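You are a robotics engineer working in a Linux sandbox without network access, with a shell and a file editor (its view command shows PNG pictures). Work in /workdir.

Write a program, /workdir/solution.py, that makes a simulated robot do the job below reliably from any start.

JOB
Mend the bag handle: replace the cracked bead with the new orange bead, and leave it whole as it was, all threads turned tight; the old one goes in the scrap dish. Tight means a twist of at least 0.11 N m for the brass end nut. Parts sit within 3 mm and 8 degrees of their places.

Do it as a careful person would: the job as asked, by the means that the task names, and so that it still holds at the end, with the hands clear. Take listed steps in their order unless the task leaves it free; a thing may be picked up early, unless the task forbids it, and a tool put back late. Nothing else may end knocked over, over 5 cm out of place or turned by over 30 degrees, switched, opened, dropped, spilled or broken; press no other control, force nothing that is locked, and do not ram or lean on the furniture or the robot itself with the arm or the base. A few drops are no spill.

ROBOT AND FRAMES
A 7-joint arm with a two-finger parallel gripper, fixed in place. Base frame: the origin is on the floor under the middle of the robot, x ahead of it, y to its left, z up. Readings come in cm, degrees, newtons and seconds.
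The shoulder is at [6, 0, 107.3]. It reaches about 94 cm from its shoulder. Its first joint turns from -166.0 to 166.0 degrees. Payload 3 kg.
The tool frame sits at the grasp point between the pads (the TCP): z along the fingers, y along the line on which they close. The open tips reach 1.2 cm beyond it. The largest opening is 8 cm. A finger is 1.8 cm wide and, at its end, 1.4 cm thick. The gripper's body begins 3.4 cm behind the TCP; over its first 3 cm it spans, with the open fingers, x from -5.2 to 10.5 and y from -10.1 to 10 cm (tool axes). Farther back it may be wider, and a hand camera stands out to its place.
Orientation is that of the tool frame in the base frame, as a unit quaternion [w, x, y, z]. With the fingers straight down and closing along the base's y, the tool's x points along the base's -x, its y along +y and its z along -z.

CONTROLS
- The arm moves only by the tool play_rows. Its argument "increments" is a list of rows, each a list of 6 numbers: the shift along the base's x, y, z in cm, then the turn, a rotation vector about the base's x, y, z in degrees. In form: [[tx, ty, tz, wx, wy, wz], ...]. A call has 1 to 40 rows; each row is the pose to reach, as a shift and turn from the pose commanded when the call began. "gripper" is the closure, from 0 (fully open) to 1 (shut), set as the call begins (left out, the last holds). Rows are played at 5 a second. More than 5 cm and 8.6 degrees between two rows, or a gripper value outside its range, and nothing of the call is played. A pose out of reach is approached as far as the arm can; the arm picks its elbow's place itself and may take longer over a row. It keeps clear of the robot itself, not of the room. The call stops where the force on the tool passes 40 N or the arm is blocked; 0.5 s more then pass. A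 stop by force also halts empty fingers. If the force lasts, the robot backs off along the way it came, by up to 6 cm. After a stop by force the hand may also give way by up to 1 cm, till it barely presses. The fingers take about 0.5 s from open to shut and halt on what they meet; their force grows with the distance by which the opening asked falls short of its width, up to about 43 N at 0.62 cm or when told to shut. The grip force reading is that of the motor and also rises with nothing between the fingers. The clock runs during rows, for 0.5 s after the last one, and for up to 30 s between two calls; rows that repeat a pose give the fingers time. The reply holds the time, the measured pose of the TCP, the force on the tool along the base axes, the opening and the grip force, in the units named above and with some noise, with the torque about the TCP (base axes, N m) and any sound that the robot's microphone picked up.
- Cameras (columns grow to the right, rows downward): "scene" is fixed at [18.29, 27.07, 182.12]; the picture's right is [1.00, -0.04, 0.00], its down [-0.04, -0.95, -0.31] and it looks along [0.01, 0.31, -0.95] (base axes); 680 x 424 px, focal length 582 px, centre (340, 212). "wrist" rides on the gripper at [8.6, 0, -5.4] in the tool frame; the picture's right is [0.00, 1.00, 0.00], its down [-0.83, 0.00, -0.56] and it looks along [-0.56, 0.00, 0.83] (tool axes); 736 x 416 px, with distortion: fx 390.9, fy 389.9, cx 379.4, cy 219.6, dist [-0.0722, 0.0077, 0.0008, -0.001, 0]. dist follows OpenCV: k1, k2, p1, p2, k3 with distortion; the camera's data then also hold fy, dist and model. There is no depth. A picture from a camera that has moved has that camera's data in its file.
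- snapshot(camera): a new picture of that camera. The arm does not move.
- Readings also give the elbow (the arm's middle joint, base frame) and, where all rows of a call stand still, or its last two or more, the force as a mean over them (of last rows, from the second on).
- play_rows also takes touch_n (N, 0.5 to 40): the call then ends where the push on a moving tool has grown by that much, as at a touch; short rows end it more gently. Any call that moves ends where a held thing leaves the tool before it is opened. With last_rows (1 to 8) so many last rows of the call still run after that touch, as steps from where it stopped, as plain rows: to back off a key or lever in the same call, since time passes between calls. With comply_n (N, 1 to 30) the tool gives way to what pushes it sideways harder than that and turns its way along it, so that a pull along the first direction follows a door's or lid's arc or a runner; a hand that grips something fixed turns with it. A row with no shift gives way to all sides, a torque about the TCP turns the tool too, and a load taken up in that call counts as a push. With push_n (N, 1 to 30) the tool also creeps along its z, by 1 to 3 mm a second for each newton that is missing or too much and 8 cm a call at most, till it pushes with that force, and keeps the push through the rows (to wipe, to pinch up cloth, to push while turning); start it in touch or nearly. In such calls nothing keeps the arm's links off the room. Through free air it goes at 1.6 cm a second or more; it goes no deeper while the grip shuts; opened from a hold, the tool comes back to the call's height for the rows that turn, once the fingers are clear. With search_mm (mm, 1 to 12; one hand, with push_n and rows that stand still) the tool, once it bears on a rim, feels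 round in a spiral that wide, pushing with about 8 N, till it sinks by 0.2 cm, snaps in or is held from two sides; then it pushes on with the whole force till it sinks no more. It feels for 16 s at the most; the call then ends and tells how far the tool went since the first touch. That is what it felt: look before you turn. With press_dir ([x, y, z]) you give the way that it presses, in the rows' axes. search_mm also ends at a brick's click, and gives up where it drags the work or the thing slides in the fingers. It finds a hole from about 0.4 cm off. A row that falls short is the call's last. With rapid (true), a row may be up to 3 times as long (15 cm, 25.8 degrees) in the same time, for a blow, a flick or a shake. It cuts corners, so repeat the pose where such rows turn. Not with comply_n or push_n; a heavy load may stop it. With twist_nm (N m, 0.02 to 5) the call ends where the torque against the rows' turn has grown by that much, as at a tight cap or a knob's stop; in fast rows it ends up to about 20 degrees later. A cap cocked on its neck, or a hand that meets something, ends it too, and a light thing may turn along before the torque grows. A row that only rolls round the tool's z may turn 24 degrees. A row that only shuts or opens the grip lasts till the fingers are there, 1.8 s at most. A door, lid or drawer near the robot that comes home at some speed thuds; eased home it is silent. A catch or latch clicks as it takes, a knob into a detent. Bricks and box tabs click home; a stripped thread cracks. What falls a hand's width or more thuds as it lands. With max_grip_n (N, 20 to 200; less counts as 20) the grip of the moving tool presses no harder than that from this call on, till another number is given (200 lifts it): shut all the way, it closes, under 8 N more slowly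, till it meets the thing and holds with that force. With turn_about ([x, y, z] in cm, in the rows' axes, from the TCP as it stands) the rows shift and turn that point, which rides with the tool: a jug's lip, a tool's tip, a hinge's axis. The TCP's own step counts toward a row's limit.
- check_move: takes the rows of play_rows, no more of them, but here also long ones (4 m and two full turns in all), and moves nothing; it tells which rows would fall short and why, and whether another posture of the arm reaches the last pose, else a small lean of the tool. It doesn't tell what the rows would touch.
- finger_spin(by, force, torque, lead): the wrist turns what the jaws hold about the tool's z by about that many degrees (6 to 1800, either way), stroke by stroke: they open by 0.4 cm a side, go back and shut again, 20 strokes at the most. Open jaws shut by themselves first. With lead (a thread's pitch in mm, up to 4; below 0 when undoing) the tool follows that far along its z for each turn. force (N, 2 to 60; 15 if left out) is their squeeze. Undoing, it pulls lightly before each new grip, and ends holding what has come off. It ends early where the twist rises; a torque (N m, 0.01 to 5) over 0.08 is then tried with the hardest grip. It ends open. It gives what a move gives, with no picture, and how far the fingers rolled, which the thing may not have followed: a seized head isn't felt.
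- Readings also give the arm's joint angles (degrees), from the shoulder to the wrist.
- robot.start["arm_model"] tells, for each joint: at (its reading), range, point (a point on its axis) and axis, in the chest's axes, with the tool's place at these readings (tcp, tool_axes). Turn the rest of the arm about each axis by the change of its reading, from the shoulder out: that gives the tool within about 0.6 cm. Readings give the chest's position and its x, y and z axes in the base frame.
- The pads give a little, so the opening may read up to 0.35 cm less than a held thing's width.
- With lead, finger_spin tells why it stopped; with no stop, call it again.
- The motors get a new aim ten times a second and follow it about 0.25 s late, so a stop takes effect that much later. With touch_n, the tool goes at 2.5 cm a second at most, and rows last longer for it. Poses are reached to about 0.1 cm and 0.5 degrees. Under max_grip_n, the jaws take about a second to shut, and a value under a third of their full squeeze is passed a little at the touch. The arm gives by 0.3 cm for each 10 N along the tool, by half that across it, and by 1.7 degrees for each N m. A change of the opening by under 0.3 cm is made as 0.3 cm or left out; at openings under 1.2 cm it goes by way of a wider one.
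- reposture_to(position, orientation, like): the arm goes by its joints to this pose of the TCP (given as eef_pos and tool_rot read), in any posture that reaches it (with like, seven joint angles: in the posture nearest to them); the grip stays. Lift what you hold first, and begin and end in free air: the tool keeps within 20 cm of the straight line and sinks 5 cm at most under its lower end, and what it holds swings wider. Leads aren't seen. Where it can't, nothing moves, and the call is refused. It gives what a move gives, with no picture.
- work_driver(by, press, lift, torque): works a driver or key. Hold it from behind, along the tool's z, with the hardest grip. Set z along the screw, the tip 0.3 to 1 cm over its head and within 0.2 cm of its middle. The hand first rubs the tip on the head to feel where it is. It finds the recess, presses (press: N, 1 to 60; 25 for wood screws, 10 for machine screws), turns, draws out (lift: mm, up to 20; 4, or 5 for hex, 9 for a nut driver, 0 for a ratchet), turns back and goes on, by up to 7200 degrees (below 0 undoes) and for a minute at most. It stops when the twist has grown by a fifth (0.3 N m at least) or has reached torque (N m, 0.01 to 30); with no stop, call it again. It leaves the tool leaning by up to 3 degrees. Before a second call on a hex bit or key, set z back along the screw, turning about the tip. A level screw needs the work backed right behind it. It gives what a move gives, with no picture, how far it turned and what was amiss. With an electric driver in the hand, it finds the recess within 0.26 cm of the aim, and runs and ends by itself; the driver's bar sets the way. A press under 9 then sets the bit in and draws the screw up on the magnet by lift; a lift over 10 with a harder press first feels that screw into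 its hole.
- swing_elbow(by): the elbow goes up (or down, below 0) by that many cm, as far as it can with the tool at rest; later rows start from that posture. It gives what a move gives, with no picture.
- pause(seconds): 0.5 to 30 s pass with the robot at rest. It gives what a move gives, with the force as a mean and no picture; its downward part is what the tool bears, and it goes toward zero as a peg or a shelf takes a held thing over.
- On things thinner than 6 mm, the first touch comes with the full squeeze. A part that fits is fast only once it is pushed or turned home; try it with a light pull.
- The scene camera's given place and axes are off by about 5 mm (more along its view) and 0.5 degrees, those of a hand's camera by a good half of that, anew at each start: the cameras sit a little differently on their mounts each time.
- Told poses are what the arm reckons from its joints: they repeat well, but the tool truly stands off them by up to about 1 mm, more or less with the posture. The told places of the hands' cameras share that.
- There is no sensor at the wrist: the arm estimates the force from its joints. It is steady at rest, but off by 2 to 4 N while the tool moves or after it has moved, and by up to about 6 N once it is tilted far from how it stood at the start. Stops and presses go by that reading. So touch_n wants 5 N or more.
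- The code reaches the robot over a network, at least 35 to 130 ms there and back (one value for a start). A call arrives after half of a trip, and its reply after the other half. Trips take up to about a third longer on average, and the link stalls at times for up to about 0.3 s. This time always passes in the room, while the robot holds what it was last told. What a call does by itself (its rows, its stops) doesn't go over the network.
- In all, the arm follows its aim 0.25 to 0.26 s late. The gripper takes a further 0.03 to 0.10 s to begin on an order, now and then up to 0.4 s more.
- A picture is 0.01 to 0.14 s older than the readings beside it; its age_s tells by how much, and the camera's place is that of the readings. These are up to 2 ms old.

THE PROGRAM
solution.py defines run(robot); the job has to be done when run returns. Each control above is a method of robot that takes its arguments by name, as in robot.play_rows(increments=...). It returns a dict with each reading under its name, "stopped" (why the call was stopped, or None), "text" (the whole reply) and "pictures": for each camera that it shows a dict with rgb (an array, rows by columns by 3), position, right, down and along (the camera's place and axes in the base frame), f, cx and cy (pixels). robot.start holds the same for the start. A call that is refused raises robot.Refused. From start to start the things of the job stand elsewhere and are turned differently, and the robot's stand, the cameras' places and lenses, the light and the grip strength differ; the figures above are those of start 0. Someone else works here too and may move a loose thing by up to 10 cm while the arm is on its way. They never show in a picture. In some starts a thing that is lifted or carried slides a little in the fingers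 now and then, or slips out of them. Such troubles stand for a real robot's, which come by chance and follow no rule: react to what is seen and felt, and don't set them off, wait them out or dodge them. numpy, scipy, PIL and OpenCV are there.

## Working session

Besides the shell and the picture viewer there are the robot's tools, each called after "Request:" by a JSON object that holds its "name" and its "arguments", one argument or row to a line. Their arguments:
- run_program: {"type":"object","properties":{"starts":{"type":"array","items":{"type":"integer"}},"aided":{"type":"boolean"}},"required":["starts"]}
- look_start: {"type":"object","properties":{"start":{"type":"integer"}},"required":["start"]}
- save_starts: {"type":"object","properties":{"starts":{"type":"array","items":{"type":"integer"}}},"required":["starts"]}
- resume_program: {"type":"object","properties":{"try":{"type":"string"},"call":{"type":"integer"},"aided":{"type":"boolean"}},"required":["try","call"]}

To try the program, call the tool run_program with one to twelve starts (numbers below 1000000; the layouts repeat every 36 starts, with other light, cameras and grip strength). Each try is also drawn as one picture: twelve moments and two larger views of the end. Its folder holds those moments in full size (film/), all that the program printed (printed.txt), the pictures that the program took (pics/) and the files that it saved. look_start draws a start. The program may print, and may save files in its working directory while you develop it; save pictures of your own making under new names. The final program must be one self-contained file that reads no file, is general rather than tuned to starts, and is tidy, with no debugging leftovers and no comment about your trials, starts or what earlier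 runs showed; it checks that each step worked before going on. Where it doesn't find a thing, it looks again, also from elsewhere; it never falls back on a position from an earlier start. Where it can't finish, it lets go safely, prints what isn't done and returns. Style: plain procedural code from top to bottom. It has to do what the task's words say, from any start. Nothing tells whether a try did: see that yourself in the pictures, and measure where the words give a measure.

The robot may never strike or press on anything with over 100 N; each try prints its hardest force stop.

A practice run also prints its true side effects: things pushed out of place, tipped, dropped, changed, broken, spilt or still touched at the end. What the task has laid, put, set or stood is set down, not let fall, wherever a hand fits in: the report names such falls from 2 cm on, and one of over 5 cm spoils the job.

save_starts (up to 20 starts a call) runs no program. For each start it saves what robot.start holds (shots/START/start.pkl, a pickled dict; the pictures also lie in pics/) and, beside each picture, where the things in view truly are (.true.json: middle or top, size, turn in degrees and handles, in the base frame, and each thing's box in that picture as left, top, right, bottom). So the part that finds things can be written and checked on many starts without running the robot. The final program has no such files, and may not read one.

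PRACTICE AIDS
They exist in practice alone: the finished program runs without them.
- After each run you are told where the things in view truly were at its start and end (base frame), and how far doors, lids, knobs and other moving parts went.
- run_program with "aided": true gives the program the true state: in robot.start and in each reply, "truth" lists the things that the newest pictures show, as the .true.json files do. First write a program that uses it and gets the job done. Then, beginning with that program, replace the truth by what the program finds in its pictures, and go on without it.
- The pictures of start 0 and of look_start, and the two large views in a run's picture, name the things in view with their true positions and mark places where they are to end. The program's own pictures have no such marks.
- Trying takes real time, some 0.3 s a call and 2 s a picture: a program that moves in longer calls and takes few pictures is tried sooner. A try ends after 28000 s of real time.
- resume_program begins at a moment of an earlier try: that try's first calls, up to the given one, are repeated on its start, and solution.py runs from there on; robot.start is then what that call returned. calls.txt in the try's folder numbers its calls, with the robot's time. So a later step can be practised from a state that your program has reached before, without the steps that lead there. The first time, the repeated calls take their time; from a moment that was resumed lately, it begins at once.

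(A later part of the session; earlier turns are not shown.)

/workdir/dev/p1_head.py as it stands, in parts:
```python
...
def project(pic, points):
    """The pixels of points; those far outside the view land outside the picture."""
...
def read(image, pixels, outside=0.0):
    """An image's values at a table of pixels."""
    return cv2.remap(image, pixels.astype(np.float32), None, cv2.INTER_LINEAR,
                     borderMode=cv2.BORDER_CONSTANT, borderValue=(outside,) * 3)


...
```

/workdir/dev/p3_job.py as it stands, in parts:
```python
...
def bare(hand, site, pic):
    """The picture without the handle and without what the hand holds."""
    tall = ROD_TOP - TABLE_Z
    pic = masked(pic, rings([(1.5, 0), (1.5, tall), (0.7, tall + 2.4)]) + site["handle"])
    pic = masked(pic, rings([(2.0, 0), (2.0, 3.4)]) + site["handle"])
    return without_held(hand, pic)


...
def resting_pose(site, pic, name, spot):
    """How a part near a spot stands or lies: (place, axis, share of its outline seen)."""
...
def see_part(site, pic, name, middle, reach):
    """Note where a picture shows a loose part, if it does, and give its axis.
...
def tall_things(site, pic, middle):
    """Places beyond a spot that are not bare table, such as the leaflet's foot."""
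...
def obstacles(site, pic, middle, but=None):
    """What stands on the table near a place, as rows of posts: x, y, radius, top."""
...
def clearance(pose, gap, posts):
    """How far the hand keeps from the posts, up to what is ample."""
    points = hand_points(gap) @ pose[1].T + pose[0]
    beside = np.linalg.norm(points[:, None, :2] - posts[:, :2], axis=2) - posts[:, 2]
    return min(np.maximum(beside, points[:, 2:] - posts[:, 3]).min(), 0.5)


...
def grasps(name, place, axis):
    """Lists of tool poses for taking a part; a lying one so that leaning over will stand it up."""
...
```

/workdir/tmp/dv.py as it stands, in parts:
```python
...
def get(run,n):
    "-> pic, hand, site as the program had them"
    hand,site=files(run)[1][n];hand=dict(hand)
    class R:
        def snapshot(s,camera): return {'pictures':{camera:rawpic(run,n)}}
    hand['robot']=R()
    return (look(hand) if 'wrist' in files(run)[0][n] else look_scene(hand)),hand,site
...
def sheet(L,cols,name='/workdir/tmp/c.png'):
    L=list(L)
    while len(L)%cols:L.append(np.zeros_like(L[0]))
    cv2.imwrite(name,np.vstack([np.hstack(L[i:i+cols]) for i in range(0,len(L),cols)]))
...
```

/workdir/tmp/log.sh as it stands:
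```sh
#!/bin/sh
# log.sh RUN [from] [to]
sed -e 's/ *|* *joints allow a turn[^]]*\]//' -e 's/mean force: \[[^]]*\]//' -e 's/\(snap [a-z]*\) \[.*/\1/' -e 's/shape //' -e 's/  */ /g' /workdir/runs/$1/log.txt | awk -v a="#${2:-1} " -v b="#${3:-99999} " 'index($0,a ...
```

```bash
cd /workdir && cat dev/p3_job.py
```

```text
# ---------------------------------------------------------------- keeping track of things

def work_swing(place):
    """How far round from the outward direction a leaning hand has most play in its joints."""
    return -40 if apart(place, SHOULDER) > 77 else -50


def find_handle(hand, site):
    """Find the handle, and from views all round it the camera's true mount."""
    for swing in (0, 35, -35, 70):
        if swing:
            aside = at_height(SHOULDER + 45 * heading(bearing(hand["place"]) + swing), SEARCH_Z + 6)
            move(hand, aside, tool_axes(aside, -180, upward(0)))
        rough, score = spot_handle(look_scene(hand), SHOULDER, 90)
        if score < 0.4:
            continue
        pics = [look_at(hand, at_height(rough, STACK_Z[0]), tool_axes(rough, -180, upward(0)),
                        SEARCH_Z)]
        rough, score = spot_handle(pics[0], rough, 8)
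        if score > 0.4:
            break
    else:
        raise Setback("the handle was not found")
    hand["table"] = pics[0]["table"]
    rough, _ = measure_stack(pics[0], rough, 5, True, (0.4, 0.8))
    for swing, lean, back, z in ((-270, 0, 3, 7), (-100, 0, 3, 7), (-50, LEAN, 7, 9),
                                 (-70, 30, 0, 6), (-180, 0, 2, 6)):
        behind = drawn_in(rough - back * heading(bearing(rough)))
        travel(hand, at_height(behind, ROD_TOP + z), tool_axes(rough, swing, upward(lean)))
        pics.append(look(hand))
    place, mount, share = calibrate(pics, rough)
    if share < 0.6:
        raise Setback("the handle could not be measured")
    site["handle"], hand["mount"] = place, mount
    site["eye"] = measure_eye([remounted(pic, mount) for pic in pics[1:]], at_height(place, NUT_Z))


def is_in(site, name, place):
    return name in site and outside_box(name, *site[name], place) < 0


def ground(site, place):
    """The height of what a loose part at this place rests on."""
    return FLOOR_Z if is_in(site, "tray", place) or is_in(site, "dish", place) else TABLE_Z


def bare(hand, site, pic):
    """The picture without the handle and without what the hand holds."""
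    tall = ROD_TOP - TABLE_Z
    pic = masked(pic, rings([(1.5, 0), (1.5, tall), (0.7, tall + 2.4)]) + site["handle"])
    pic = masked(pic, rings([(2.0, 0), (2.0, 3.4)]) + site["handle"])
    return without_held(hand, pic)


def tone_at(pic, points):
    return np.median(read(pic["tone"], project(pic, points)[None])[0], axis=0)


def is_plain(site, pic, places):
    """Whether a picture shows no more than the table, the tray or the dish at some places."""
    plain = read(likeness(pic, "wood") + pic["hidden"], project(pic, places), 1.0) > 0.2
    for name in BOXES:
        if name in site:
            plain |= outside_box(name, *site[name], places) < 1.5
    return plain


def is_green(pic, place):
    """Whether there is a green bead at a place; the jig's green is duller."""
    return tone_at(pic, rings([(0.6, 0.5)]) + place)[0] < -0.55


def shows_hole(pic, place):
    hole, face = (tone_at(pic, rings([(radius, BEAD_H / 2)]) + place)[2] for radius in (0.1, 0.6))
    return hole < face - 0.25


def resting_pose(site, pic, name, spot):
    """How a part near a spot stands or lies: (place, axis, share of its outline seen)."""
    part, floor = part_of(name), ground(site, spot)
    standing = measure_part(pic, part["shape"], at_height(spot, floor + part["height"] / 2), UP,
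                            (1, 0.02, 0.1), (0.3, 0.6))
    if part is BEAD and shows_hole(pic, standing[0]):
        return standing
    poses = [standing] if part is NUT else []
    for way in rings([(1, 0)], 12)[:12 if part is NUT else 6]:
        guess = at_height(spot - 0.8 * way * (part is NUT), floor + part["radius"])
        poses.append(measure_part(pic, part["lying"], guess, way, (1, 0.02, 8)))
    return max(poses, key=lambda pose: pose[2])


def see_part(site, pic, name, middle, reach):
    """Note where a picture shows a loose part, if it does, and give its axis.

    A part lies on plain ground, unlike its drawings in the leaflet.
    """
    taken = [place for other, place in site["loose"].items() if other != name] + site["tried"]
    around = rings([(2.4, 0), (3.2, 0)])[None]
    spots = [spot for spot in spot_parts(pic, name, middle, reach)
             if all(apart(spot, place) > 1.5 for place in taken)
             and is_plain(site, pic, at_height(spot, TABLE_Z) + around).mean() > 0.8]
    for spot in spots[:4]:
        place, axis, share = resting_pose(site, pic, name, spot)
        if (share > 0.3 and is_green(pic, place)) if name == "green" else share > 0.5:
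            site["loose"][name] = place
            return axis
    return None


def see_again(pic, name, place, axis):
    """Measure a loose part from close by: (place, axis)."""
    shape, tilt = ("shape", 0.1) if axis[2] > 0.7 else ("lying", 8)
    place, axis, share = measure_part(pic, part_of(name)[shape], place, axis, (1, 0.02, tilt),
                                      (0.3, 0.6))
    if share < 0.35 or not spot_parts(pic, name, place, 1.8):
        raise Setback(f"the {name} part is no longer where it was")
    return place, axis


def take_stock(site, pic, middle):
    """Note the places of the tray and the dish where a picture shows them, and name those."""
    seen = []
    for name in BOXES:
        place, angle, score = spot_box(pic, name, middle, 30)
        if score > 0.55:
            site[name] = (place, angle)
            seen.append(name)
    return seen


def search_places(site):
    """Places from over which the whole of the work area can be seen."""
    ahead = bearing(site["handle"])
    distance = np.clip(apart(site["handle"], SHOULDER) - 5, 60, 68)
    return [at_height(SHOULDER + distance * heading(ahead + off), TABLE_Z)
            for off in (25, 0, 50, -25)]


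def overview(hand, place, z=CARRY_Z + 2):
    """Look down on a place, keeping a held nut upright."""
    if hand["held"] and angle_between(hand["held"]["axis"], upward(0)) < 15:
        return look_at(hand, place, tool_axes(place, -100, upward(0)), z)
    return look_at(hand, place, tool_axes(place, work_swing(place), upward(LEAN)), z)


def find_box(hand, site, name):
    """Look down on the tray or the dish and note where it stands. Gives the picture."""
    for search in [None] * (name in site) + search_places(site):
        if search is not None:
            pic = overview(hand, search, SEARCH_Z)
            if name not in take_stock(site, bare(hand, site, pic), search):
                continue
        place = site[name][0]
        pic = overview(hand, place)
        if name in take_stock(site, bare(hand, site, pic), place):
            return pic
    raise Setback(f"the {name} was not found")


def find_part(hand, site, name):
    """Look for a loose part till it is seen from right above: (its axis, the picture)."""
    for search in [None] + search_places(site):
        if search is not None:
            pic = bare(hand, site, overview(hand, search, SEARCH_Z))
            take_stock(site, pic, search)
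            if see_part(site, pic, name, search, 30) is None:
                continue
        for _ in range(2):
            place = at_height(site["loose"].get(name, hand["dropped"]), TABLE_Z)
            pic = bare(hand, site, overview(hand, place))
            take_stock(site, pic, place)
            axis = see_part(site, pic, name, place, 2)
            if axis is None:
                axis = see_part(site, pic, name, place, 20)
            if axis is None:
                break
            if apart(site["loose"][name], place) < 4:
                return axis, pic
    site["tried"].clear()
    raise Setback(f"the {name} part was not found")


# ---------------------------------------------------------------- picking and placing

def tall_things(site, pic, middle):
    """Places beyond a spot that are not bare table, such as the leaflet's foot."""
    cells = grid(middle, 18, 0.6)
    strange = ~is_plain(site, pic, cells) & ((cells - middle) @ heading(bearing(middle)) > -3)
    strange &= np.linalg.norm(cells - site["handle"], axis=2) > 5
    strange = cv2.morphologyEx(strange.astype(np.uint8), cv2.MORPH_OPEN, np.ones((7, 7)))
    return cells[strange > cv2.erode(strange, np.ones((3, 3)))]


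def obstacles(site, pic, middle, but=None):
    """What stands on the table near a place, as rows of posts: x, y, radius, top."""
    posts = [(*site["handle"][:2], 1.7, ROD_TOP), (*site["handle"][:2], 2.2, TABLE_Z + 3.4),
             (*site["handle"][:2], 4.0, TABLE_Z + 0.8)]
    posts += [(x, y, 1.0, SEARCH_Z) for x, y, _ in tall_things(site, pic, middle)]
    for name, place in site["loose"].items():
        if name != but:
            height = NUT_H + EYE_H if name == "nut" else BEAD_H
            posts.append((*place[:2], BEAD_R, FLOOR_Z + height))
    for name, box in BOXES.items():
        if name in site:
            cells = grid(site[name][0], 12, 0.3)
            rim = cells[np.abs(outside_box(name, *site[name], cells) + 0.25) < 0.16]
            posts += [(x, y, 0.3, box["top"]) for x, y, _ in rim]
    return np.array(posts)


def clearance(pose, gap, posts):
    """How far the hand keeps from the posts, up to what is ample."""
    points = hand_points(gap) @ pose[1].T + pose[0]
    beside = np.linalg.norm(points[:, None, :2] - posts[:, :2], axis=2) - posts[:, 2]
    return min(np.maximum(beside, points[:, 2:] - posts[:, 3]).min(), 0.5)


def roomiest(hand, choices, gap, posts):
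    """The tool pose in reach with most room, from the first of some lists that has room at all."""
    rated = [(clearance(pose, gap, posts), rank, pose)
             for rank, poses in enumerate(choices) for pose in poses]
    rated.sort(key=lambda entry: (-min(entry[0], 0.05), entry[1], -entry[0]))
    for room, _, pose in rated[:40]:
        if room > -0.5 and in_reach(hand, *pose):
            return pose
    raise Setback("the hand cannot get to the place")


def facings(place, up):
    """Orientations of the tool with its direction `up` upright, in order of liking."""
    if angle_between(up, upward(LEAN)) > 30:
        swings = [-180 + off for off in (0, 30, -30, 60, -60, 90, -90, 120, -120)]
    else:
        swings = [work_swing(place) + off for off in (0, -15, 15, -30, 30, -45, 45, -60, -90)]
    return [tool_axes(place, swing, up) for swing in swings]


def grasps(name, place, axis):
    """Lists of tool poses for taking a part; a lying one so that leaning over will stand it up."""
    if axis[2] > 0.7:
        tiers = [(0,), (20, -15)] if name == "nut" else [(LEAN, LEAN - 6), (25, 0)]
        choices = [[axes for lean in leans for axes in facings(place, upward(lean))]
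                   for leans in tiers]
    else:
        swing = bearing(SHOULDER + axis) - bearing(place)
        ends = (0,) if name == "nut" else (0, 180)
        choices = [[tool_axes(place, swing + end + side, upward(lean))
                    for side, lean in zip((0, 180), leans) for end in ends]
                   for leans in [(LEAN_RANGE[0], LEAN), (-5, 25), (15, 0)]]
    return [[(place - axes @ part_of(name)["grasp"], axes) for axes in turns] for turns in choices]


def pick_up(hand, site, name):
    """Take a loose part, looking at it again from just above: (that picture, its place)."""
    part = part_of(name)
    set_gap(hand, part["opening"])
    axis, pic = find_part(hand, site, name)
    place = site["loose"][name]
    site["tried"].append(place)          # if this fails, the next search looks elsewhere first
    posts = obstacles(site, pic, place, but=name)
    target, axes = roomiest(hand, grasps(name, place, axis), part["opening"], posts)
    travel(hand, target + 4.5 * UP, axes)
    close = bare(hand, site, look(hand))
    place, axis = see_again(close, name, place, axis)
    target = place - axes @ part["grasp"]
    move(hand, target + 2.8 * UP, axes, pace=1.0)
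    if not move(hand, target, axes, pace=0.6, touch_n=9) and hand["place"][2] > target[2] + 0.45:
        raise Setback(f"the fingers met something beside the {name} part")
    grip(hand, name, place, axis)
    del site["loose"][name]
    site["tried"].clear()
    rise(hand)
    return close, place


def set_down(hand, site, pic, spots, leans=()):
    """Stand the held part on the roomiest of some spots and let go of it.

    It goes down as upright as the hand can hold it, or else at one of the other leans.
    """
    held = hand["held"]
    name, part = held["name"], part_of(held["name"])
    upright = np.clip(np.degrees(np.arctan2(held["axis"][0], -held["axis"][2])), *LEAN_RANGE)
    body = posed(part["shape"], held["at"], held["axis"])[-1][0]

    def landing(spot, axes):
        z = ground(site, spot) - (body @ axes[2]).min()
        return at_height(spot - axes @ held["at"], z), axes

    choices = [[landing(spot, axes) for spot in spots for axes in facings(spot, upward(lean))]
               for lean in (upright, *leans)]
    posts = obstacles(site, bare(hand, site, pic), spots[0])
    target, axes = roomiest(hand, choices, part["opening"], posts)
    travel(hand, target + 2.8 * UP, axes)
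    move(hand, target - 0.15 * UP, axes, pace=0.6, touch_n=8)
    if hand["place"][2] > target[2] + 0.7:
        raise Setback(f"something is in the way of the {name} part")
    site["loose"][name] = held_pose(hand)[0]
    set_gap(hand, part["opening"])
    move(hand, target + 4.5 * UP, axes, pace=1.0)


def park(hand, site):
    """Stand what the hand holds in the tray, well apart from the other parts."""
    if not hand["held"]:
        return
    pic = find_box(hand, site, "tray")
    sight_held(hand, pic)
    middle, angle = site["tray"]
    rest = bare(hand, site, pic)
    for name, last in list(site["loose"].items()):
        if is_in(site, "tray", last) and see_part(site, rest, name, last, 2) is None:
            see_part(site, rest, name, middle, 12)
    name, posts = hand["held"]["name"], obstacles(site, rest, middle)

    def merit(spot):
        regrips = grasps(name, at_height(spot, FLOOR_Z + part_of(name)["height"] / 2), UP)[0]
        return (min([4.0] + [apart(spot, other) for other in site["loose"].values()]),
                max(clearance(pose, part_of(name)["opening"], posts) for pose in regrips[:3]),
                spot @ heading(bearing(middle) + work_swing(middle)))

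    spots = [middle + turn(UP * angle) @ (x, y, 0) for x in (-5, 0, 5) for y in (-2.4, 2.4)]
    set_down(hand, site, pic, sorted(spots, key=merit, reverse=True)[:2])


def scrap(hand, site):
    """Lay the held bead in the dish, and see that it is there."""
    pic = find_box(hand, site, "dish")
    sight_held(hand, pic)
    set_down(hand, site, pic, [site["dish"][0]], (33, 22))
    if not is_scrapped(hand, site):
        raise Setback("the cracked bead is not in the dish")


def is_scrapped(hand, site):
    pic = bare(hand, site, find_box(hand, site, "dish"))
    return any(is_in(site, "dish", spot) for spot in spot_parts(pic, "cracked", site["dish"][0], 7))


# ---------------------------------------------------------------- work on the rod

def sight_rod(hand, site, up):
    """Take a picture from just behind the rod, leaning as for a bead."""
    handle, swing = site["handle"], work_swing(site["handle"])
    behind = handle - 3.4 * heading(bearing(handle) + swing)
    travel(hand, at_height(behind, CARRY_Z), tool_axes(handle, swing, up))
    return look(hand)


def sight_nut(hand, site, swing=-180):
    """Take a picture from just beside the rod, upright as for the nut."""
    handle = site["handle"]
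    beside = handle + 2 * heading(bearing(handle) + swing)
    travel(hand, at_height(beside, CARRY_Z if hand["held"] else CARRY_Z + 1),
           tool_axes(handle, swing, upward(0)))
    return look(hand)


def rod_place(pic, site, count, nut=False):
    """Where the rod stands, as the arm reckons in its present posture."""
    place, share = measure_stack(pic, site["handle"], count, nut)
    return place if share > 0.4 and apart(place, site["handle"]) < 0.4 else site["handle"]


def bead_on_rod(hand, site, level):
    """Where the bead of a level is on the rod, or None: green and other beads take turns."""
    pic = sight_rod(hand, site, upward(LEAN))
    perch = at_height(site["handle"], PERCH_Z)
    place, _, share = measure_part(pic, BEAD["shape"], perch, UP, (0.1, 0.03, 2))
    if share < 0.55:
        place = at_height(rod_place(pic, site, level + 1), STACK_Z[level])
    return place if is_green(pic, place) == (STACK[level] == "green") else None


def nut_on_rod(hand, site):
    """Where the nut is on the rod, or None."""
    pic = sight_nut(hand, site)
    guess = at_height(rod_place(pic, site, 5, nut=True), NUT_Z + 0.25)
    if tone_at(pic, rings([(0.7, 0), (0.7, 0.5)]) + guess)[1] < 0.2:
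        return None
    return max((measure_part(pic, NUT["shape"], guess + dz * UP, UP, (0.03, 0.4, 1), ())
                for dz in (-0.25, 0, 0.25)), key=lambda pose: pose[2])[0]


def lift_off(hand):
    """Lift the held part clear of the rod, but not the rod out of its clip."""
    if not move(hand, at_height(hand["place"], CARRY_Z), pace=0.5, touch_n=11):
        set_gap(hand, 4.0)
        raise Setback("the part sticks on the rod")


def pull_off(hand, site, name, place):
    """Lift the top bead off the rod."""
    set_gap(hand, 4.0)
    axes = tool_axes(place, work_swing(place), upward(LEAN))
    target = place - axes @ BEAD["grasp"]
    move(hand, at_height(target, CARRY_Z), axes, pace=1.5)
    move(hand, target + 1.5 * UP, axes, pace=1.5)
    move(hand, target, axes, pace=0.6)
    grip(hand, name, place)
    lift_off(hand)


def lower_over_rod(hand, rod, axes, seat_z):
    """Lower the held part over the rod's tip to a height, feeling its way past rims."""
    name = hand["held"]["name"]
    offset = axes @ hand["held"]["at"]
    tip = at_height(rod, ROD_TOP + part_of(name)["height"] / 2) - offset
    move(hand, tip + 1.5 * UP, axes, pace=1.0)
    move(hand, tip + 0.9 * UP, axes, pace=0.6)
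    tip += (tip - hand["place"]) * (0.5, 0.5, 0)
    move(hand, tip + 0.3 * UP, axes, pace=0.6)
    move(hand, at_height(tip, seat_z - offset[2] - 0.05), axes, pace=0.25, touch_n=6)
    for _ in range(4):
        if held_pose(hand)[0][2] > seat_z + 0.25:
            play(hand, [STILL] * 3, push_n=8, search_mm=2, press_dir=[0, 0, -1])
    if held_pose(hand)[0][2] > seat_z + 0.4:
        lift_off(hand)
        raise Setback(f"the {name} part did not go onto the rod")


def thread(hand, site, level):
    """Lower the held bead over the rod and down onto the one below."""
    pic = sight_rod(hand, site, hand["held"]["axis"])
    sight_held(hand, pic)
    check_grasp(hand)
    rod = rod_place(without_held(hand, pic), site, level)
    lower_over_rod(hand, rod, tool_axes(rod, work_swing(rod), hand["held"]["axis"]), STACK_Z[level])
    hand["dropped"] = rod
    set_gap(hand, 4.0)
    rise(hand)


def reach_for_nut(hand, place):
    """Bring the open fingers down round the nut on the rod."""
    axes = tool_axes(place, -180, upward(0))
    target = place - axes @ NUT["grasp"]
    set_gap(hand, 3.4)
    move(hand, at_height(target, CARRY_Z + 1), axes, pace=1.0)
    move(hand, target + 1.5 * UP, axes, pace=1.0)
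    move(hand, target, axes, pace=0.6)


def spin(hand, by, **options):
    """Turn the nut by about so many degrees, and tell why it stopped if it did so sooner."""
    left = abs(by)
    for _ in range(8):
        reply = hand["robot"].finger_spin(by=float(np.copysign(min(left, 1800), by)), force=15,
                                          **options)
        left -= abs(reply["fingers rolled"])
        if note(hand, reply) or left < 30:
            break
        raise_elbow(hand)
    return reply["stopped"] or ""


def unscrew(hand, place):
    """Turn the nut off the rod and keep hold of it."""
    reach_for_nut(hand, place)
    if "come off" not in spin(hand, -360 * (THREAD_TURNS + 2), lead=-PITCH_MM):
        set_gap(hand, 3.4)
        raise Setback("the nut did not come off")
    grip(hand, "nut", hand["place"] + hand["axes"] @ NUT["grasp"] - 0.25 * UP)
    lift_off(hand)
    raise_elbow(hand)


def start_nut(hand, site, eye):
    """Set the held nut on the start of the thread, turned so that its eye will end as it was."""
    roll = site["eye"] + TIGHTENING_TURN - eye
    swing = -270 + (facing(hand["axes"], 0) + roll - bearing(site["handle"]) + 90) % 180
    pic = sight_nut(hand, site, swing)
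    sight_held(hand, pic)
    check_grasp(hand)
    rod = rod_place(without_held(hand, pic), site, 5)
    thread_start = NUT_Z + THREAD_TURNS * PITCH_MM / 10
    lower_over_rod(hand, rod, tool_axes(rod, swing, upward(0)), thread_start)
    hand.update(held=None, dropped=rod)


def tighten(hand):
    """Run the nut down, then try its twist again with the fingers clear of the beads."""
    play(hand, [STILL], max_grip_n=200)
    spin(hand, 360 * (THREAD_TURNS + 1), lead=PITCH_MM, torque=TIGHT_NM[0])
    set_gap(hand, 3.4)
    move(hand, at_height(hand["place"], NUT_Z + NUT["grasp"][2] + 0.1), pace=0.6)
    tight = any("torque asked for" in spin(hand, 120, torque=torque) for torque in TIGHT_NM)
    set_gap(hand, 4.0)
    rise(hand, CARRY_Z + 1)
    if not tight:
        raise Setback("the nut did not come tight")


# ---------------------------------------------------------------- the steps of the job
# Each step first sees how things are, so that it can be begun again after a setback.

def find_new_bead(hand, site):
    find_box(hand, site, "tray")
    hand["dropped"] = site["tray"][0]
    find_part(hand, site, "orange")


def find_dish(hand, site):
    if "dish" not in site:
        find_box(hand, site, "dish")


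def remove_nut(hand, site):
    if not hand["held"]:
        place = nut_on_rod(hand, site)
        if place is None:
            pick_up(hand, site, "nut")
        else:
            unscrew(hand, place)
    park(hand, site)


def take_bead(hand, site, name, level):
    """Get a bead into the hand, from the rod or from where it has fallen."""
    if not hand["held"]:
        place = None if name in site["loose"] else bead_on_rod(hand, site, level)
        if place is None:
            pick_up(hand, site, name)
        else:
            pull_off(hand, site, name, place)


def remove_bead(hand, site, name, level):
    take_bead(hand, site, name, level)
    park(hand, site)


def scrap_bead(hand, site, name, level):
    if name not in site["loose"] or not is_scrapped(hand, site):
        take_bead(hand, site, name, level)
        scrap(hand, site)


def add_bead(hand, site, name, level):
    park(hand, site)
    place = None if name in site["loose"] else bead_on_rod(hand, site, level)
    if place is None:
        pick_up(hand, site, name)
    elif place[2] > STACK_Z[level] + 1:
        pull_off(hand, site, name, place)
    else:
        return
    check_grasp(hand)
    thread(hand, site, level)
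    place = bead_on_rod(hand, site, level)
    if place is None or place[2] > STACK_Z[level] + 1:
        raise Setback(f"the {name} bead is not in its place")


def add_nut(hand, site):
    park(hand, site)
    place = None if "nut" in site["loose"] else nut_on_rod(hand, site)
    if place is None:
        pic, place = pick_up(hand, site, "nut")
        check_grasp(hand)
        start_nut(hand, site, measure_eye([pic], place))
    else:
        reach_for_nut(hand, place)
    tighten(hand)
    place = nut_on_rod(hand, site)
    if place is None:
        raise Setback("the nut is not on the rod")
    if place[2] > NUT_Z + 0.3:
        unscrew(hand, place)
        raise Setback("the nut came tight before it was down")


def check_scrap(hand, site):
    if hand["held"] or not is_scrapped(hand, site):
        if not hand["held"]:
            pick_up(hand, site, "cracked")
        scrap(hand, site)


STEPS = [("finding the handle", find_handle),
         ("finding the new bead", find_new_bead),
         ("finding the scrap dish", find_dish),
         ("taking the nut off", remove_nut),
         ("taking the cream bead off", remove_bead, "cream", 4),
         ("taking the green bead off", remove_bead, "green", 3),
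         ("scrapping the cracked bead", scrap_bead, "cracked", 2),
         ("threading the orange bead", add_bead, "orange", 2),
         ("threading the green bead", add_bead, "green", 3),
         ("threading the cream bead", add_bead, "cream", 4),
         ("screwing the nut tight", add_nut),
         ("checking the scrap dish", check_scrap)]


def succeeds(hand, site, title, step, *details, tries=10):
    """Do a step, beginning it again from a safe height where it goes wrong."""
    for _ in range(tries):
        try:
            unwind(hand)
            rise(hand)
            step(hand, site, *details)
            return True
        except (Setback, hand["robot"].Refused) as setback:
            print(f"Setback in {title}: {setback}.")
    return False


def let_go(hand, site):
    """Stand what the hand still holds on the table, on the robot's side of the handle."""
    if hand["held"]:
        handle = site["handle"]
        spots = [handle - 9 * heading(bearing(handle) + off) for off in (0, 40, -40)]
        set_down(hand, site, overview(hand, spots[0]), spots, (33, 22))


def stand_clear(hand, site):
    travel(hand, drawn_in(at_height(hand["place"], CARRY_Z + 6)), hand["axes"])


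def run(robot):
    hand = {"robot": robot, "held": None, "mount": np.zeros(6), "table": None}
    site = {"loose": {}, "tried": []}
    note(hand, robot.start)
    to_do = list(STEPS)
    while to_do and succeeds(hand, site, *to_do[0]):
        del to_do[0]
    for step in (park, let_go, stand_clear):
        succeeds(hand, site, "clearing up", step, tries=2)
    if to_do:
        print("Not done: " + ", ".join(title for title, *_ in to_do) + ".")
    else:
        print("The handle is mended, its nut is tight and the cracked bead is in the scrap dish.")
```

```bash
cd /workdir && cat tmp/lg.sh && cat tmp/dv.py && ls runs | tail -12 && tmp/lg.sh 036_start41 40 56 brass | cut -c1-260 | head -60; cat runs/036_start41/printed.txt | cut -c1-200 | head -30
```

```text
#!/bin/sh
# lg.sh RUN from to NAME : compact log keeping only the truth of NAME
W=${W:-210} /workdir/tmp/log.sh $1 $2 $3 | python3 -c "
import sys,re
keep='$4'
for l in sys.stdin:
    if re.search('spot_box|tone_at|every row|find_box|spot_parts|find_part|see_again|= grip|pick_up ->',l): continue
    l=re.sub(r'(orang|green|cream|crack|brass)\[[^ ]* ?',lambda m:m.group(0) if m.group(1) in keep else '',l)
    l=re.sub(r'= measure_part.*->','= meas',l); l=re.sub(r' t\d+ ',' ',l).replace('play_r ','').replace(\"'\",'')
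    print(l.rstrip())
"
import sys,glob,json,pickle,cv2,numpy as np,re,time
exec(open('/workdir/dev/p1_head.py').read()+open('/workdir/dev/p2_motion.py').read()+open('/workdir/dev/p3_job.py').read())
np.set_printoptions(precision=3,suppress=True,linewidth=200)
_C={}
def files(run):
    if run not in _C:
        calls=[int(m) for m in re.findall(r'#(\d+) snap',open(f'/workdir/runs/{run}/log.txt').read())]
        fs=[f for f in sorted(glob.glob(f'/workdir/runs/{run}/pics/*.png')) if '/000_' not in f]
        _C[run]=dict(zip(calls,fs[len(fs)-len(calls):])),pickle.load(open(f'/workdir/runs/{run}/state.pkl','rb'))
    return _C[run]
def rawpic(run,n):
    f=files(run)[0][n];d=json.load(open(f[:-3]+'json'));d['rgb']=cv2.imread(f)[...,::-1];return d
def get(run,n):
    "-> pic, hand, site as the program had them"
    hand,site=files(run)[1][n];hand=dict(hand)
    class R:
        def snapshot(s,camera): return {'pictures':{camera:rawpic(run,n)}}
    hand['robot']=R()
    return (look(hand) if 'wrist' in files(run)[0][n] else look_scene(hand)),hand,site
def draw(pic,shape=(),k=3,half=(70,70),mid=None,label=''):
    if mid is None:
        px=np.vstack([project(pic,p) for p,_ in shape]);mid=(px.min(0)+px.max(0))/2
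    c=np.array(mid);half=np.array(half)
    M=np.float32([[k,0,(half[0]-c[0])*k],[0,k,(half[1]-c[1])*k]])
    im=cv2.warpAffine(np.ascontiguousarray(pic['rgb'][...,::-1]).astype(np.uint8),M,tuple(int(2*h*k) for h in half),flags=cv2.INTER_CUBIC)
    for p,kind in shape:
        a,b,_=stations(project(pic,p))
        for u in mark_pixels(pic,p,a,b): cv2.circle(im,tuple(int(v) for v in np.round((u-c+half)*k*16)),12,(255,0,255) if kind!='cover' else (255,255,0),-1,cv2.LINE_AA,4)
    cv2.putText(im,str(label),(3,14),0,.45,(0,255,255),1);return im
def full(run,n,k=.7):
    im=cv2.resize(cv2.imread(files(run)[0][n]),(int(736*k),int(416*k)),interpolation=cv2.INTER_AREA);cv2.putText(im,f'{run[4:]} #{n}',(3,14),0,.45,(0,255,255),1);return im
def sheet(L,cols,name='/workdir/tmp/c.png'):
    L=list(L)
    while len(L)%cols:L.append(np.zeros_like(L[0]))
    cv2.imwrite(name,np.vstack([np.hstack(L[i:i+cols]) for i in range(0,len(L),cols)]))
if __name__=='__main__':
    run=sys.argv[1];ns=[int(a) for a in sys.argv[2:]];sheet([full(run,n,.8 if len(ns)>4 else 1) for n in ns],2 if len(ns)<=4 else 3)
035_start39
035_start40
035_start41
035_start43
035_start66
035_start95
036_start41
036_start55
036_start62
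036_start65
036_start71
036_start77
 #40 18 [42.54 52.52 93.53] F [-0.6 -0.2 -0.2] gap 1.32 0N q [ 64 27 -9 101 0 57 -39]
 #41 7 [44.41 53.29 93.64] F [0.1 0.9 0.3] gap 1.32 0N q [ 66 28 -13 101 8 52 -5]
 #42 snap wrist brass[61.8,43.4,75.0]/90/30.0
 = measure_stack [45.57 54.89 74.03] 5 True -> [[45.57 54.91 74.03], 0.88]
 > pick_up nut
 #43 2 {gripper: 0.6375} [44.42 53.28 93.65] F [0.2 1.2 0.4] gap 2.92 0N q [ 66 28 -13 101 8 52 -5]
 #44 18 [32.35 49.88 94.29] F [ 1.4 1.6 -0.5] gap 2.92 0N q [ 76 14 -6 122 -44 54 -58]
 #45 6 [29. 48.9 94.71] F [ 0.8 1.3 -0.8] gap 2.92 0N q [ 78 7 -5 135 -72 42 -57]
 #46 snap wrist brass[61.8,43.4,75.0]/90/30.0
 #47 9 [ 8.87 56.58 104.97] F [ 1. 0.8 -0.8] gap 2.92 0N q [ 87 0 9 129 -60 48 -73]
 #48 snap wrist brass[61.8,43.4,75.0]/90/30.0
 #49 10 [ 32.53 50.11 104.99] F [-0.4 1.2 0. ] gap 2.92 0N q [ 72 0 -1 129 -60 49 -73]
 #50 snap wrist brass[61.8,43.4,75.0]/90/30.0
 = resting_pose nut [61.05 44.23 75.5 ] -> [[61.5 43.41 75.04], [-0.45 0.89 0.02], 0.50]
 #51 9 [53.47 45.06 94.62] F [-0.6 0.6 -1.4] gap 2.92 0N q [ 58 22 -9 114 -64 39 -68]
 #52 snap wrist brass[61.8,43.4,75.0]/90/30.0
 = resting_pose nut [61.5 43.81 75.5 ] -> [[61.47 44.12 75.04], [ 0.48 -0.88 -0.02], 0.50]
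 SETBACK pick_up the hand cannot get to the place
 SETBACK remove_nut the hand cannot get to the place
> remove_nut
 > nut_on_rod
 #53 18 [45.34 52.45 93.72] F [ 0.6 -0.1 0.1] gap 2.92 0N q [ 57 29 -4 97 1 58 -12]
 #54 3 [44.38 53.29 93.61] F [1.1 0.2 0.6] gap 2.92 0N q [ 58 27 -5 101 2 52 -2]
 #55 snap wrist brass[61.8,43.4,75.0]/90/30.0
 = measure_stack [45.57 54.89 74.03] 5 True -> [[45.57 54.89 74.03], 0.88]
 > pick_up nut
 #56 2 {gripper: 0.6375} [44.38 53.28 93.59] F [1.2 0.3 0.6] gap 2.92 0N q [ 58 27 -5 101 2 52 -2]
FAULT nut park find_box; #39 Setback in taking the nut off: the part slipped out of the fingers.
#52 Setback in taking the nut off: the hand cannot get to the place.
#68 Setback in taking the nut off: the nut part was not found.
#74 Setback in taking the nut off: the hand cannot get to the place.
#90 Setback in taking the nut off: the nut part was not found.
#110 Setback in taking the nut off: the hand cannot get to the place.
#126 Setback in taking the nut off: the nut part was not found.
#132 Setback in taking the nut off: the hand cannot get to the place.
#148 Setback in taking the nut off: the nut part was not found.
#168 Setback in taking the nut off: the hand cannot get to the place.
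Not done: taking the nut off, taking the cream bead off, taking the green bead off, scrapping the cracked bead, threading the orange bead, threading the green bead, threading the cream bead, screwing 
```

```bash
cd /workdir && cat dev/p4_debug.py; cat dev/ef.py; cat tmp/mkf.py
```

```text
# ================================================================ DEV LOGGING (not in the final program)
import pickle as _pk, time as _tm, traceback as _tb
np.set_printoptions(precision=2, suppress=True, linewidth=220)
_D = {"n": 0, "pic": 0, "depth": 0, "state": {}, "stack": [""]}
FAULTS = globals().get("FAULTS", [])
_L = []
def _p(*a): _L.append("  " * _D["depth"] + " ".join(str(x) for x in a))
def _short(v):
    if isinstance(v, dict): return "{}" if "robot" in v or "loose" in v or "rgb" in v else str(v)
    if isinstance(v, (list, tuple)):
        if len(v) and isinstance(v[0], tuple) and len(v[0]) == 2 and isinstance(v[0][1], str): return "shape"
        return "[" + ", ".join(_short(x) for x in v[:6]) + "]"
    if isinstance(v, np.ndarray): return str(v) if v.size < 8 else ("R(%.0f,%.1f)" % (facing(v, 0), np.degrees(np.arccos(np.clip(-v[2, 2], -1, 1)))) if v.shape == (3, 3) else "arr%s" % (v.shape,))
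    if isinstance(v, (float, np.floating)): return "%.2f" % v
    return str(v)
def _wrap(name, enter):
    if name not in globals(): return
    f = globals()[name]
    def g(*a, **k):
        args = " ".join(s for s in (_short(x) for x in a) if s != "{}") if name != "roomiest" else ""
        if name == "measure_part" and _D["stack"][-1] in ("resting_pose", "measure_eye"): return f(*a, **k)
        _D["stack"].append(name)
        if name in ("unwind", "park") and (not a[0]["held"] if name == "park" else abs(a[0]["joints"][2]) <= 60 and abs(a[0]["joints"][4]) <= 135 and a[0]["joints"][5] >= 0): _D["stack"].pop(); return f(*a, **k)
        if enter: _p(">", name, args, k or ""); _D["depth"] += 1
        try: r = f(*a, **k)
        except Setback as e:
            if enter: _p("SETBACK", name, e)
            if enter and _D["depth"] == 1: print("#%d" % _D["n"], end=" ")
            raise
        finally:
            _D["stack"].pop()
            if enter: _D["depth"] -= 1
        if not enter or r is not None: _p("=", name, args if not enter else "", "->", _short(r))
        if name in ("sight_held", "grip") and a[0]["held"]: _p("  held", a[0]["held"]["at"], "axis lean %.1f side %.1f" % (np.degrees(np.arctan2(a[0]["held"]["axis"][0], -a[0]["held"]["axis"][2])), np.degrees(np.arcsin(a[0]["held"]["axis"][1]))))
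        if name == "roomiest": _p("  clearance %.2f" % clearance(r, a[2], a[3]))
        if name == "calibrate": _pk.dump({"handle": r[0], "mount": r[1], "table": a[0][0]["table"]}, open("cal.pkl", "wb"))
        return r
    globals()[name] = g
for _n in "unwind find_new_bead find_dish remove_nut remove_bead scrap_bead add_bead add_nut check_scrap lower_over_rod find_handle find_box find_part pick_up park scrap set_down pull_off thread unscrew start_nut tighten sight_held bead_on_rod nut_on_rod is_scrapped stand_clear".split(): _wrap(_n, True)
for _n in "spot_handle spot_box spot_parts measure_stack measure_part resting_pose measure_eye see_again calibrate grip tone_at roomiest".split(): _wrap(_n, False)
class _Proxy:
    def __init__(s, r): s._r = r; s.start = r.start; s.Refused = r.Refused
    def __getattr__(s, name):
        f = getattr(s._r, name)
        def g(**k):
            h = _D.get("hand"); r = None
            if name == "play_rows" and h and h["held"] and FAULTS:
                for fl in FAULTS:
                    rows = np.array(k["increments"])
                    if fl["name"] == h["held"]["name"] and all(x in _D["stack"] for x in fl["in"].split()) and len(rows) >= 3 and "push_n" not in k and not fl.get("used"):
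                        fl["skip"] = fl.get("skip", 0) - 1
                        if fl["skip"] >= 0: continue
                        fl["used"] = 1
                        n = max(1, int(len(rows) * fl["at"]))
                        if "z" in fl: n = 1 + int(np.argmin(np.abs(h["place"][2] + rows[:, 2] - fl["z"])))
                        r = f(increments=rows[:n].tolist())
                        if fl.get("tilt"):
                            _note(h, r); w = h["axes"][:, 1] * fl["tilt"] + h["axes"][:, 0] * fl.get("side", 0)
                            m = int(np.linalg.norm(w) / 8) + 1
                            f(increments=[[0, 0, 0, *(w * i / m)] for i in range(1, m + 1)])
                        f(increments=[[0] * 6] * 3, gripper=0.55)
                        r = f(increments=[[0] * 6] * 6, gripper=1 - (2 * part_of(fl["name"])["radius"] - SQUEEZE) / 8); r["stopped"] = "the held thing left the tool"
                        _p("FAULT", fl); print("FAULT", fl["name"], fl["in"], end="; ")
                        break
            if r is None: r = f(**k)
            _D["n"] += 1; s._last = r
            if name == "snapshot": _D["state"][-_D["n"]] = r.get("truth")
            skip = ('time_s', 'eef_pos', 'tool_rot', 'wrist_', 'finger_gap', 'gripper_force', 'joint angles', 'elbow:', 'chest')
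            ex = ' | '.join(l for l in r['text'].split('\n') if not l.startswith(skip))
            import re as _re
            ex = _re.sub(r"joints allow[^]]*]|mean force: [^]]*]|; the commanded pose[^|]*|\| stopped.*", "", ex).strip(" |")
            o = {a: b for a, b in k.items() if a != "increments"}
            if name == "snapshot":
                _p("#%d snap %s" % (_D["n"], k["camera"]), " ".join("%s%s/%s/%s" % (t["name"][:5], t["centre"], t.get("tilt"), t.get("yaw")) for t in r.get("truth", []) if "centre" in t and (("bead" in t["name"] and "tray" not in t["name"] and not (t["centre"][2] in (78.3, 80.5))) or "nut" in t["name"])).replace(", ", ","))
                h = _D.get("hand")
                if h: _D["state"][_D["n"]] = {a: h[a] for a in ("place", "axes", "gap", "held", "mount", "table")}, _pk.loads(_pk.dumps(_D.get("site")))
            elif name == "check_move": _p("#%d check" % _D["n"], ex[:90])
            else: _p("#%d %s" % (_D["n"], name[:6]), len(k.get("increments", [])) or "", o or "", "t%.0f" % r["time_s"], np.array(r["eef_pos"]), "F", np.round(r["wrist_force"], 1), "gap", r["finger_gap"], "%.0fN" % r["gripper_force"], "q", np.round(r["joint angles"]).astype(int), ("STOP " + str(r["stopped"]).split(";")[0]) if r["stopped"] else "", ex[:400])
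            return r
        return g
_note, _fh = note, find_handle
def note(hand, reply):
    _D["hand"] = hand
    return _note(hand, reply)
def find_handle(hand, site):
    _D["site"] = site
    return _fh(hand, site)
STEPS = [(s[0], globals()[{"finding the handle": "find_handle"}.get(s[0], s[1].__name__)], *s[2:]) for s in STEPS]
_run = run
def run(robot):
    global FAULTS
    FAULTS = globals().get("FAULT_TABLE", {}).get(str([round(float(v), 1) for v in robot.start["eef_pos"]]), FAULTS)
    try: _run(_Proxy(robot))
    except Exception: _p(_tb.format_exc()); print(_tb.format_exc()[-300:])
    finally: _pk.dump(_D["state"], open("state.pkl", "wb")); open("log.txt", "w").write("\n".join(_L))


FAULT_TABLE = {'[-6.1, 44.6, 108.0]': [{'name': 'nut', 'in': 'park find_box', 'at': 0.4, 'tilt': 25}], '[42.5, 36.1, 108.3]': [{'name': 'nut', 'in': 'park find_box', 'at': 0.4, 'tilt': 25}], '[13.3, 37.4, 108.2]': [{'name': 'nut', 'in': 'start_nut', 'at': 0.9, 'tilt': -30}], '[-2.6, 41.5, 114.7]': [{'name': 'cream', 'in': 'park find_box', 'at': 0.2, 'tilt': -25}], '[33.6, 38.4, 112.0]': [{'name': 'nut', 'in': 'park find_box', 'at': 0.25, 'tilt': -35}], '[51.4, 6.4, 105.5]': [{'name': 'green', 'in': 'park find_box', 'at': 0.3, 'tilt': 20}]}
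"mkf.py 'python dict start->faults' : writes dev/ef.py"
import sys,pickle
def F(name,where,**k): return dict(name=name,**{'in':where},at=k.pop('at',.5),**k)
T=eval(sys.argv[1]); out={}
for s,f in T.items():
    d=pickle.load(open(f'/workdir/shots/{s}/start.pkl','rb')); out[str([round(float(v),1) for v in d['eef_pos']])]=f
assert len(out)==len(T)
open('/workdir/dev/ef.py','w').write('\n\nFAULT_TABLE = %r\n'%out)
```

```bash
cd /workdir && cat > tmp/t1.py <<'E'
exec(open('/workdir/tmp/dv.py').read().split("if __name__")[0])
run='036_start41'
pic,hand,site=get(run,52)
print(site)
pic=bare(hand,site,pic)
axis=see_part(site,pic,'nut',np.array([61.5,43.4,74]),2); place=site['loose']['nut']; print(axis,place)
posts=obstacles(site,pic,place,but='nut')
tt=tall_things(site,pic,place); print(len(tt))
for i,tier in enumerate(grasps('nut',place,axis)):
    for pose in tier:
        print(i,pose[0],pose[1][:,2],'%.2f'%clearance(pose,2.9,posts), '%.2f'%clearance(pose,2.9,posts[posts[:,3]<100]))
im=np.ascontiguousarray(pic['rgb'][...,::-1]).astype(np.uint8)
for u in project(pic,tt): cv2.circle(im,tuple(int(v) for v in u),2,(255,0,255),-1)
run='036_start77'
print([l for l in open(f'runs/{run}/printed.txt')][:3])
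cv2.imwrite('tmp/c.png',im)
E
python3 tmp/t1.py
```

```text
{'loose': {'orange': array([13.114, 48.458, 75.602]), 'nut': array([61.505, 43.41 , 75.04 ])}, 'tried': [], 'handle': array([45.571, 54.89 , 74.026]), 'eye': np.float64(-0.1917855294318103), 'tray': (array([17.53 , 47.559, 74.   ]), np.int64(0)), 'dish': (array([33.447, 56.634, 74.   ]), np.int64(96))}
None [61.505 43.41  75.04 ]
82Traceback (most recent call last):
  File "/workdir/tmp/t1.py", line 9, in <module>
    for i,tier in enumerate(grasps('nut',place,axis)):
                            ~~~~~~^^^^^^^^^^^^^^^^^^
  File "<string>", line 898, in grasps
TypeError: 'NoneType' object is not subscriptable
```

View /workdir/tmp/c.png

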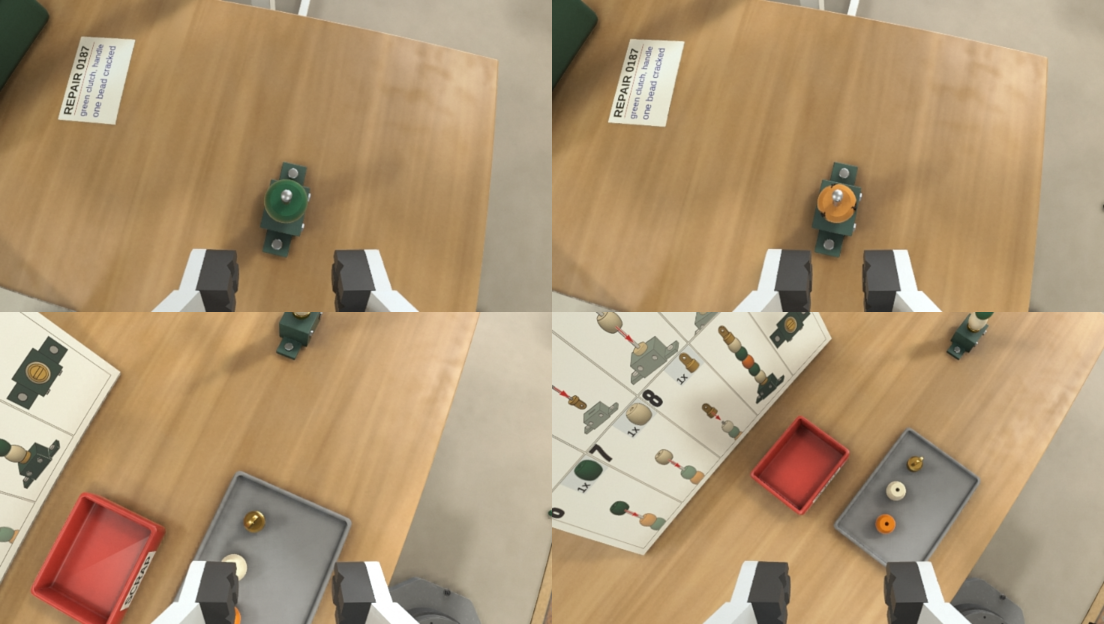

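```bash
cd /workdir && cat > tmp/t1.py <<'E'
exec(open('/workdir/tmp/dv.py').read().split("if __name__")[0])
ims=[]
for run in ('036_start41','036_start77'):
    L=open(f'runs/{run}/log.txt').read().split('\n')
    i=[k for k,l in enumerate(L) if 'cannot get' in l][0]
    n=int([re.search(r'#(\d+) snap',l).group(1) for l in L[:i] if re.search(r'#(\d+) snap',l)][-1])
    print(run,n,[l[:200] for l in L[i-6:i]])
    pic,hand,site=get(run,n)
    pic=bare(hand,site,pic)
    place,axis,sh=resting_pose(site,pic,'nut',site['loose']['nut']); print(place,axis,sh)
    posts=obstacles(site,pic,place,but='nut')
    tt=tall_things(site,pic,place); print(len(tt))
    for i,tier in enumerate(grasps('nut',place,axis)):
        for pose in tier:
            print(i,pose[0],pose[1][:,2],'%.2f'%clearance(pose,2.9,posts), '%.2f'%clearance(pose,2.9,posts[posts[:,3]<100]))
    im=np.ascontiguousarray(pic['rgb'][...,::-1]).astype(np.uint8)
    for u in project(pic,tt): cv2.circle(im,tuple(int(v) for v in u),2,(255,0,255),-1)
    ims.append(im)
sheet(ims,2)
E
python3 tmp/t1.py
```

```text
036_start41 52 ['      #52 snap wrist orang[13.0,48.5,75.6]/0/0.0 green[45.5,55.0,84.9]/0/0.0 cream[45.5,55.0,87.1]/0/1.0 brass[61.8,43.4,75.0]/90/30.0 crack[45.5,55.0,82.7]/0/0.0', '      = spot_box tray [61.5  43.41 74.  ] 30 -> [[73.5  64.81 74.  ], 90, 0.25]', '      = spot_box dish [61.5  43.41 74.  ] 30 -> [[49.1  54.01 74.  ], 124, 0.17]', '      = spot_parts nut [61.5  43.41 74.  ] 2 -> [[61.5  43.81 75.5 ]]', '      = resting_pose nut [61.5  43.81 75.5 ] -> [[61.47 44.12 75.04], [ 0.48 -0.88 -0.02], 0.50]', '    = find_part  -> [[ 0.48 -0.88 -0.02], {}]']
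[61.467 44.124 75.04 ] [ 0.484 -0.875 -0.025] 0.5149392057210207
81
0 [61.636 43.817 75.792] [-0.205  0.37  -0.906] -0.94 0.50
0 [61.751 43.611 75.627] [-0.342  0.619 -0.707] -0.86 0.50
1 [61.502 44.061 75.867] [-0.042  0.076 -0.996] -0.87 0.50
1 [61.636 43.817 75.792] [-0.205  0.37  -0.906] -0.94 0.50
2 [61.363 44.312 75.841] [ 0.125 -0.226 -0.966] -0.84 0.50
2 [61.467 44.124 75.87 ] [ 0.  0. -1.] -0.92 0.50
036_start77 52 ['      #52 snap wrist orang[13.0,48.5,75.6]/0/0.0 green[45.5,55.0,84.9]/0/0.0 cream[45.5,55.0,87.1]/0/1.0 brass[50.3,37.7,74.8]/106/71.0 crack[45.5,55.0,82.7]/0/0.0', '      = spot_box tray [51.06 37.27 74.  ] 30 -> [[73.26 58.27 74.  ], 90, 0.27]', '      = spot_box dish [51.06 37.27 74.  ] 30 -> [[47.66 58.47 74.  ], 90, 0.17]', '      = spot_parts nut [51.06 37.27 74.  ] 2 -> [[50.46 37.47 75.5 ]]', '      = resting_pose nut [50.46 37.47 75.5 ] -> [[50.17 37.44 74.7 ], [-0.  0.  1.], 0.57]', '    = find_part  -> [[-0.  0.  1.], {}]']
[50.171 37.442 74.7  ] [-0.  0.  1.] 0.5644078120589257
69
0 [50.171 37.442 75.53 ] [ 0.  0. -1.] -0.96 0.50
0 [50.171 37.442 75.53 ] [ 0.  0. -1.] -0.92 0.50
0 [50.171 37.442 75.53 ] [ 0.  0. -1.] -0.90 0.50
0 [50.171 37.442 75.53 ] [ 0.  0. -1.] -0.80 0.50
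0 [50.171 37.442 75.53 ] [ 0.  0. -1.] -0.93 0.50
0 [50.171 37.442 75.53 ] [ 0.  0. -1.] -0.74 0.50
0 [50.171 37.442 75.53 ] [ 0.  0. -1.] -0.83 0.50
0 [50.171 37.442 75.53 ] [ 0.  0. -1.] -0.93 0.50
0 [50.171 37.442 75.53 ] [ 0.  0. -1.] -0.75 0.50
1 [49.891 37.49  75.48 ] [ 0.337 -0.058 -0.94 ] -0.79 0.50
1 [49.913 37.561 75.48 ] [ 0.311 -0.143 -0.94 ] -0.74 0.50
1 [49.889 37.416 75.48 ] [ 0.341  0.032 -0.94 ] -0.55 0.50
1 [49.953 37.624 75.48 ] [ 0.263 -0.219 -0.94 ] -0.68 0.50
1 [49.905 37.344 75.48 ] [ 0.321  0.119 -0.94 ] -0.99 0.50
1 [50.007 37.674 75.48 ] [ 0.198 -0.279 -0.94 ] -0.85 0.50
1 [49.94  37.278 75.48 ] [ 0.279  0.198 -0.94 ] -0.85 0.50
1 [50.073 37.708 75.48 ] [ 0.119 -0.321 -0.94 ] -0.85 0.50
1 [50.219 37.722 75.48 ] [-0.058 -0.337 -0.94 ] -0.74 0.50
1 [50.007 37.303 75.502] [ 0.197  0.167 -0.966] -0.84 0.50
1 [50.099 37.24  75.502] [ 0.087  0.244 -0.966] -0.96 0.50
1 [49.96  37.404 75.502] [ 0.255  0.046 -0.966] -0.91 0.50
1 [50.21  37.231 75.502] [-0.046  0.255 -0.966] -0.95 0.50
1 [49.969 37.515 75.502] [ 0.244 -0.087 -0.966] -0.71 0.50
1 [50.31  37.278 75.502] [-0.167  0.197 -0.966] -0.86 0.50
1 [50.032 37.606 75.502] [ 0.167 -0.197 -0.966] -0.85 0.50
1 [50.373 37.37  75.502] [-0.244  0.087 -0.966] -0.94 0.50
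1 [50.133 37.654 75.502] [ 0.046 -0.255 -0.966] -0.81 0.50
```

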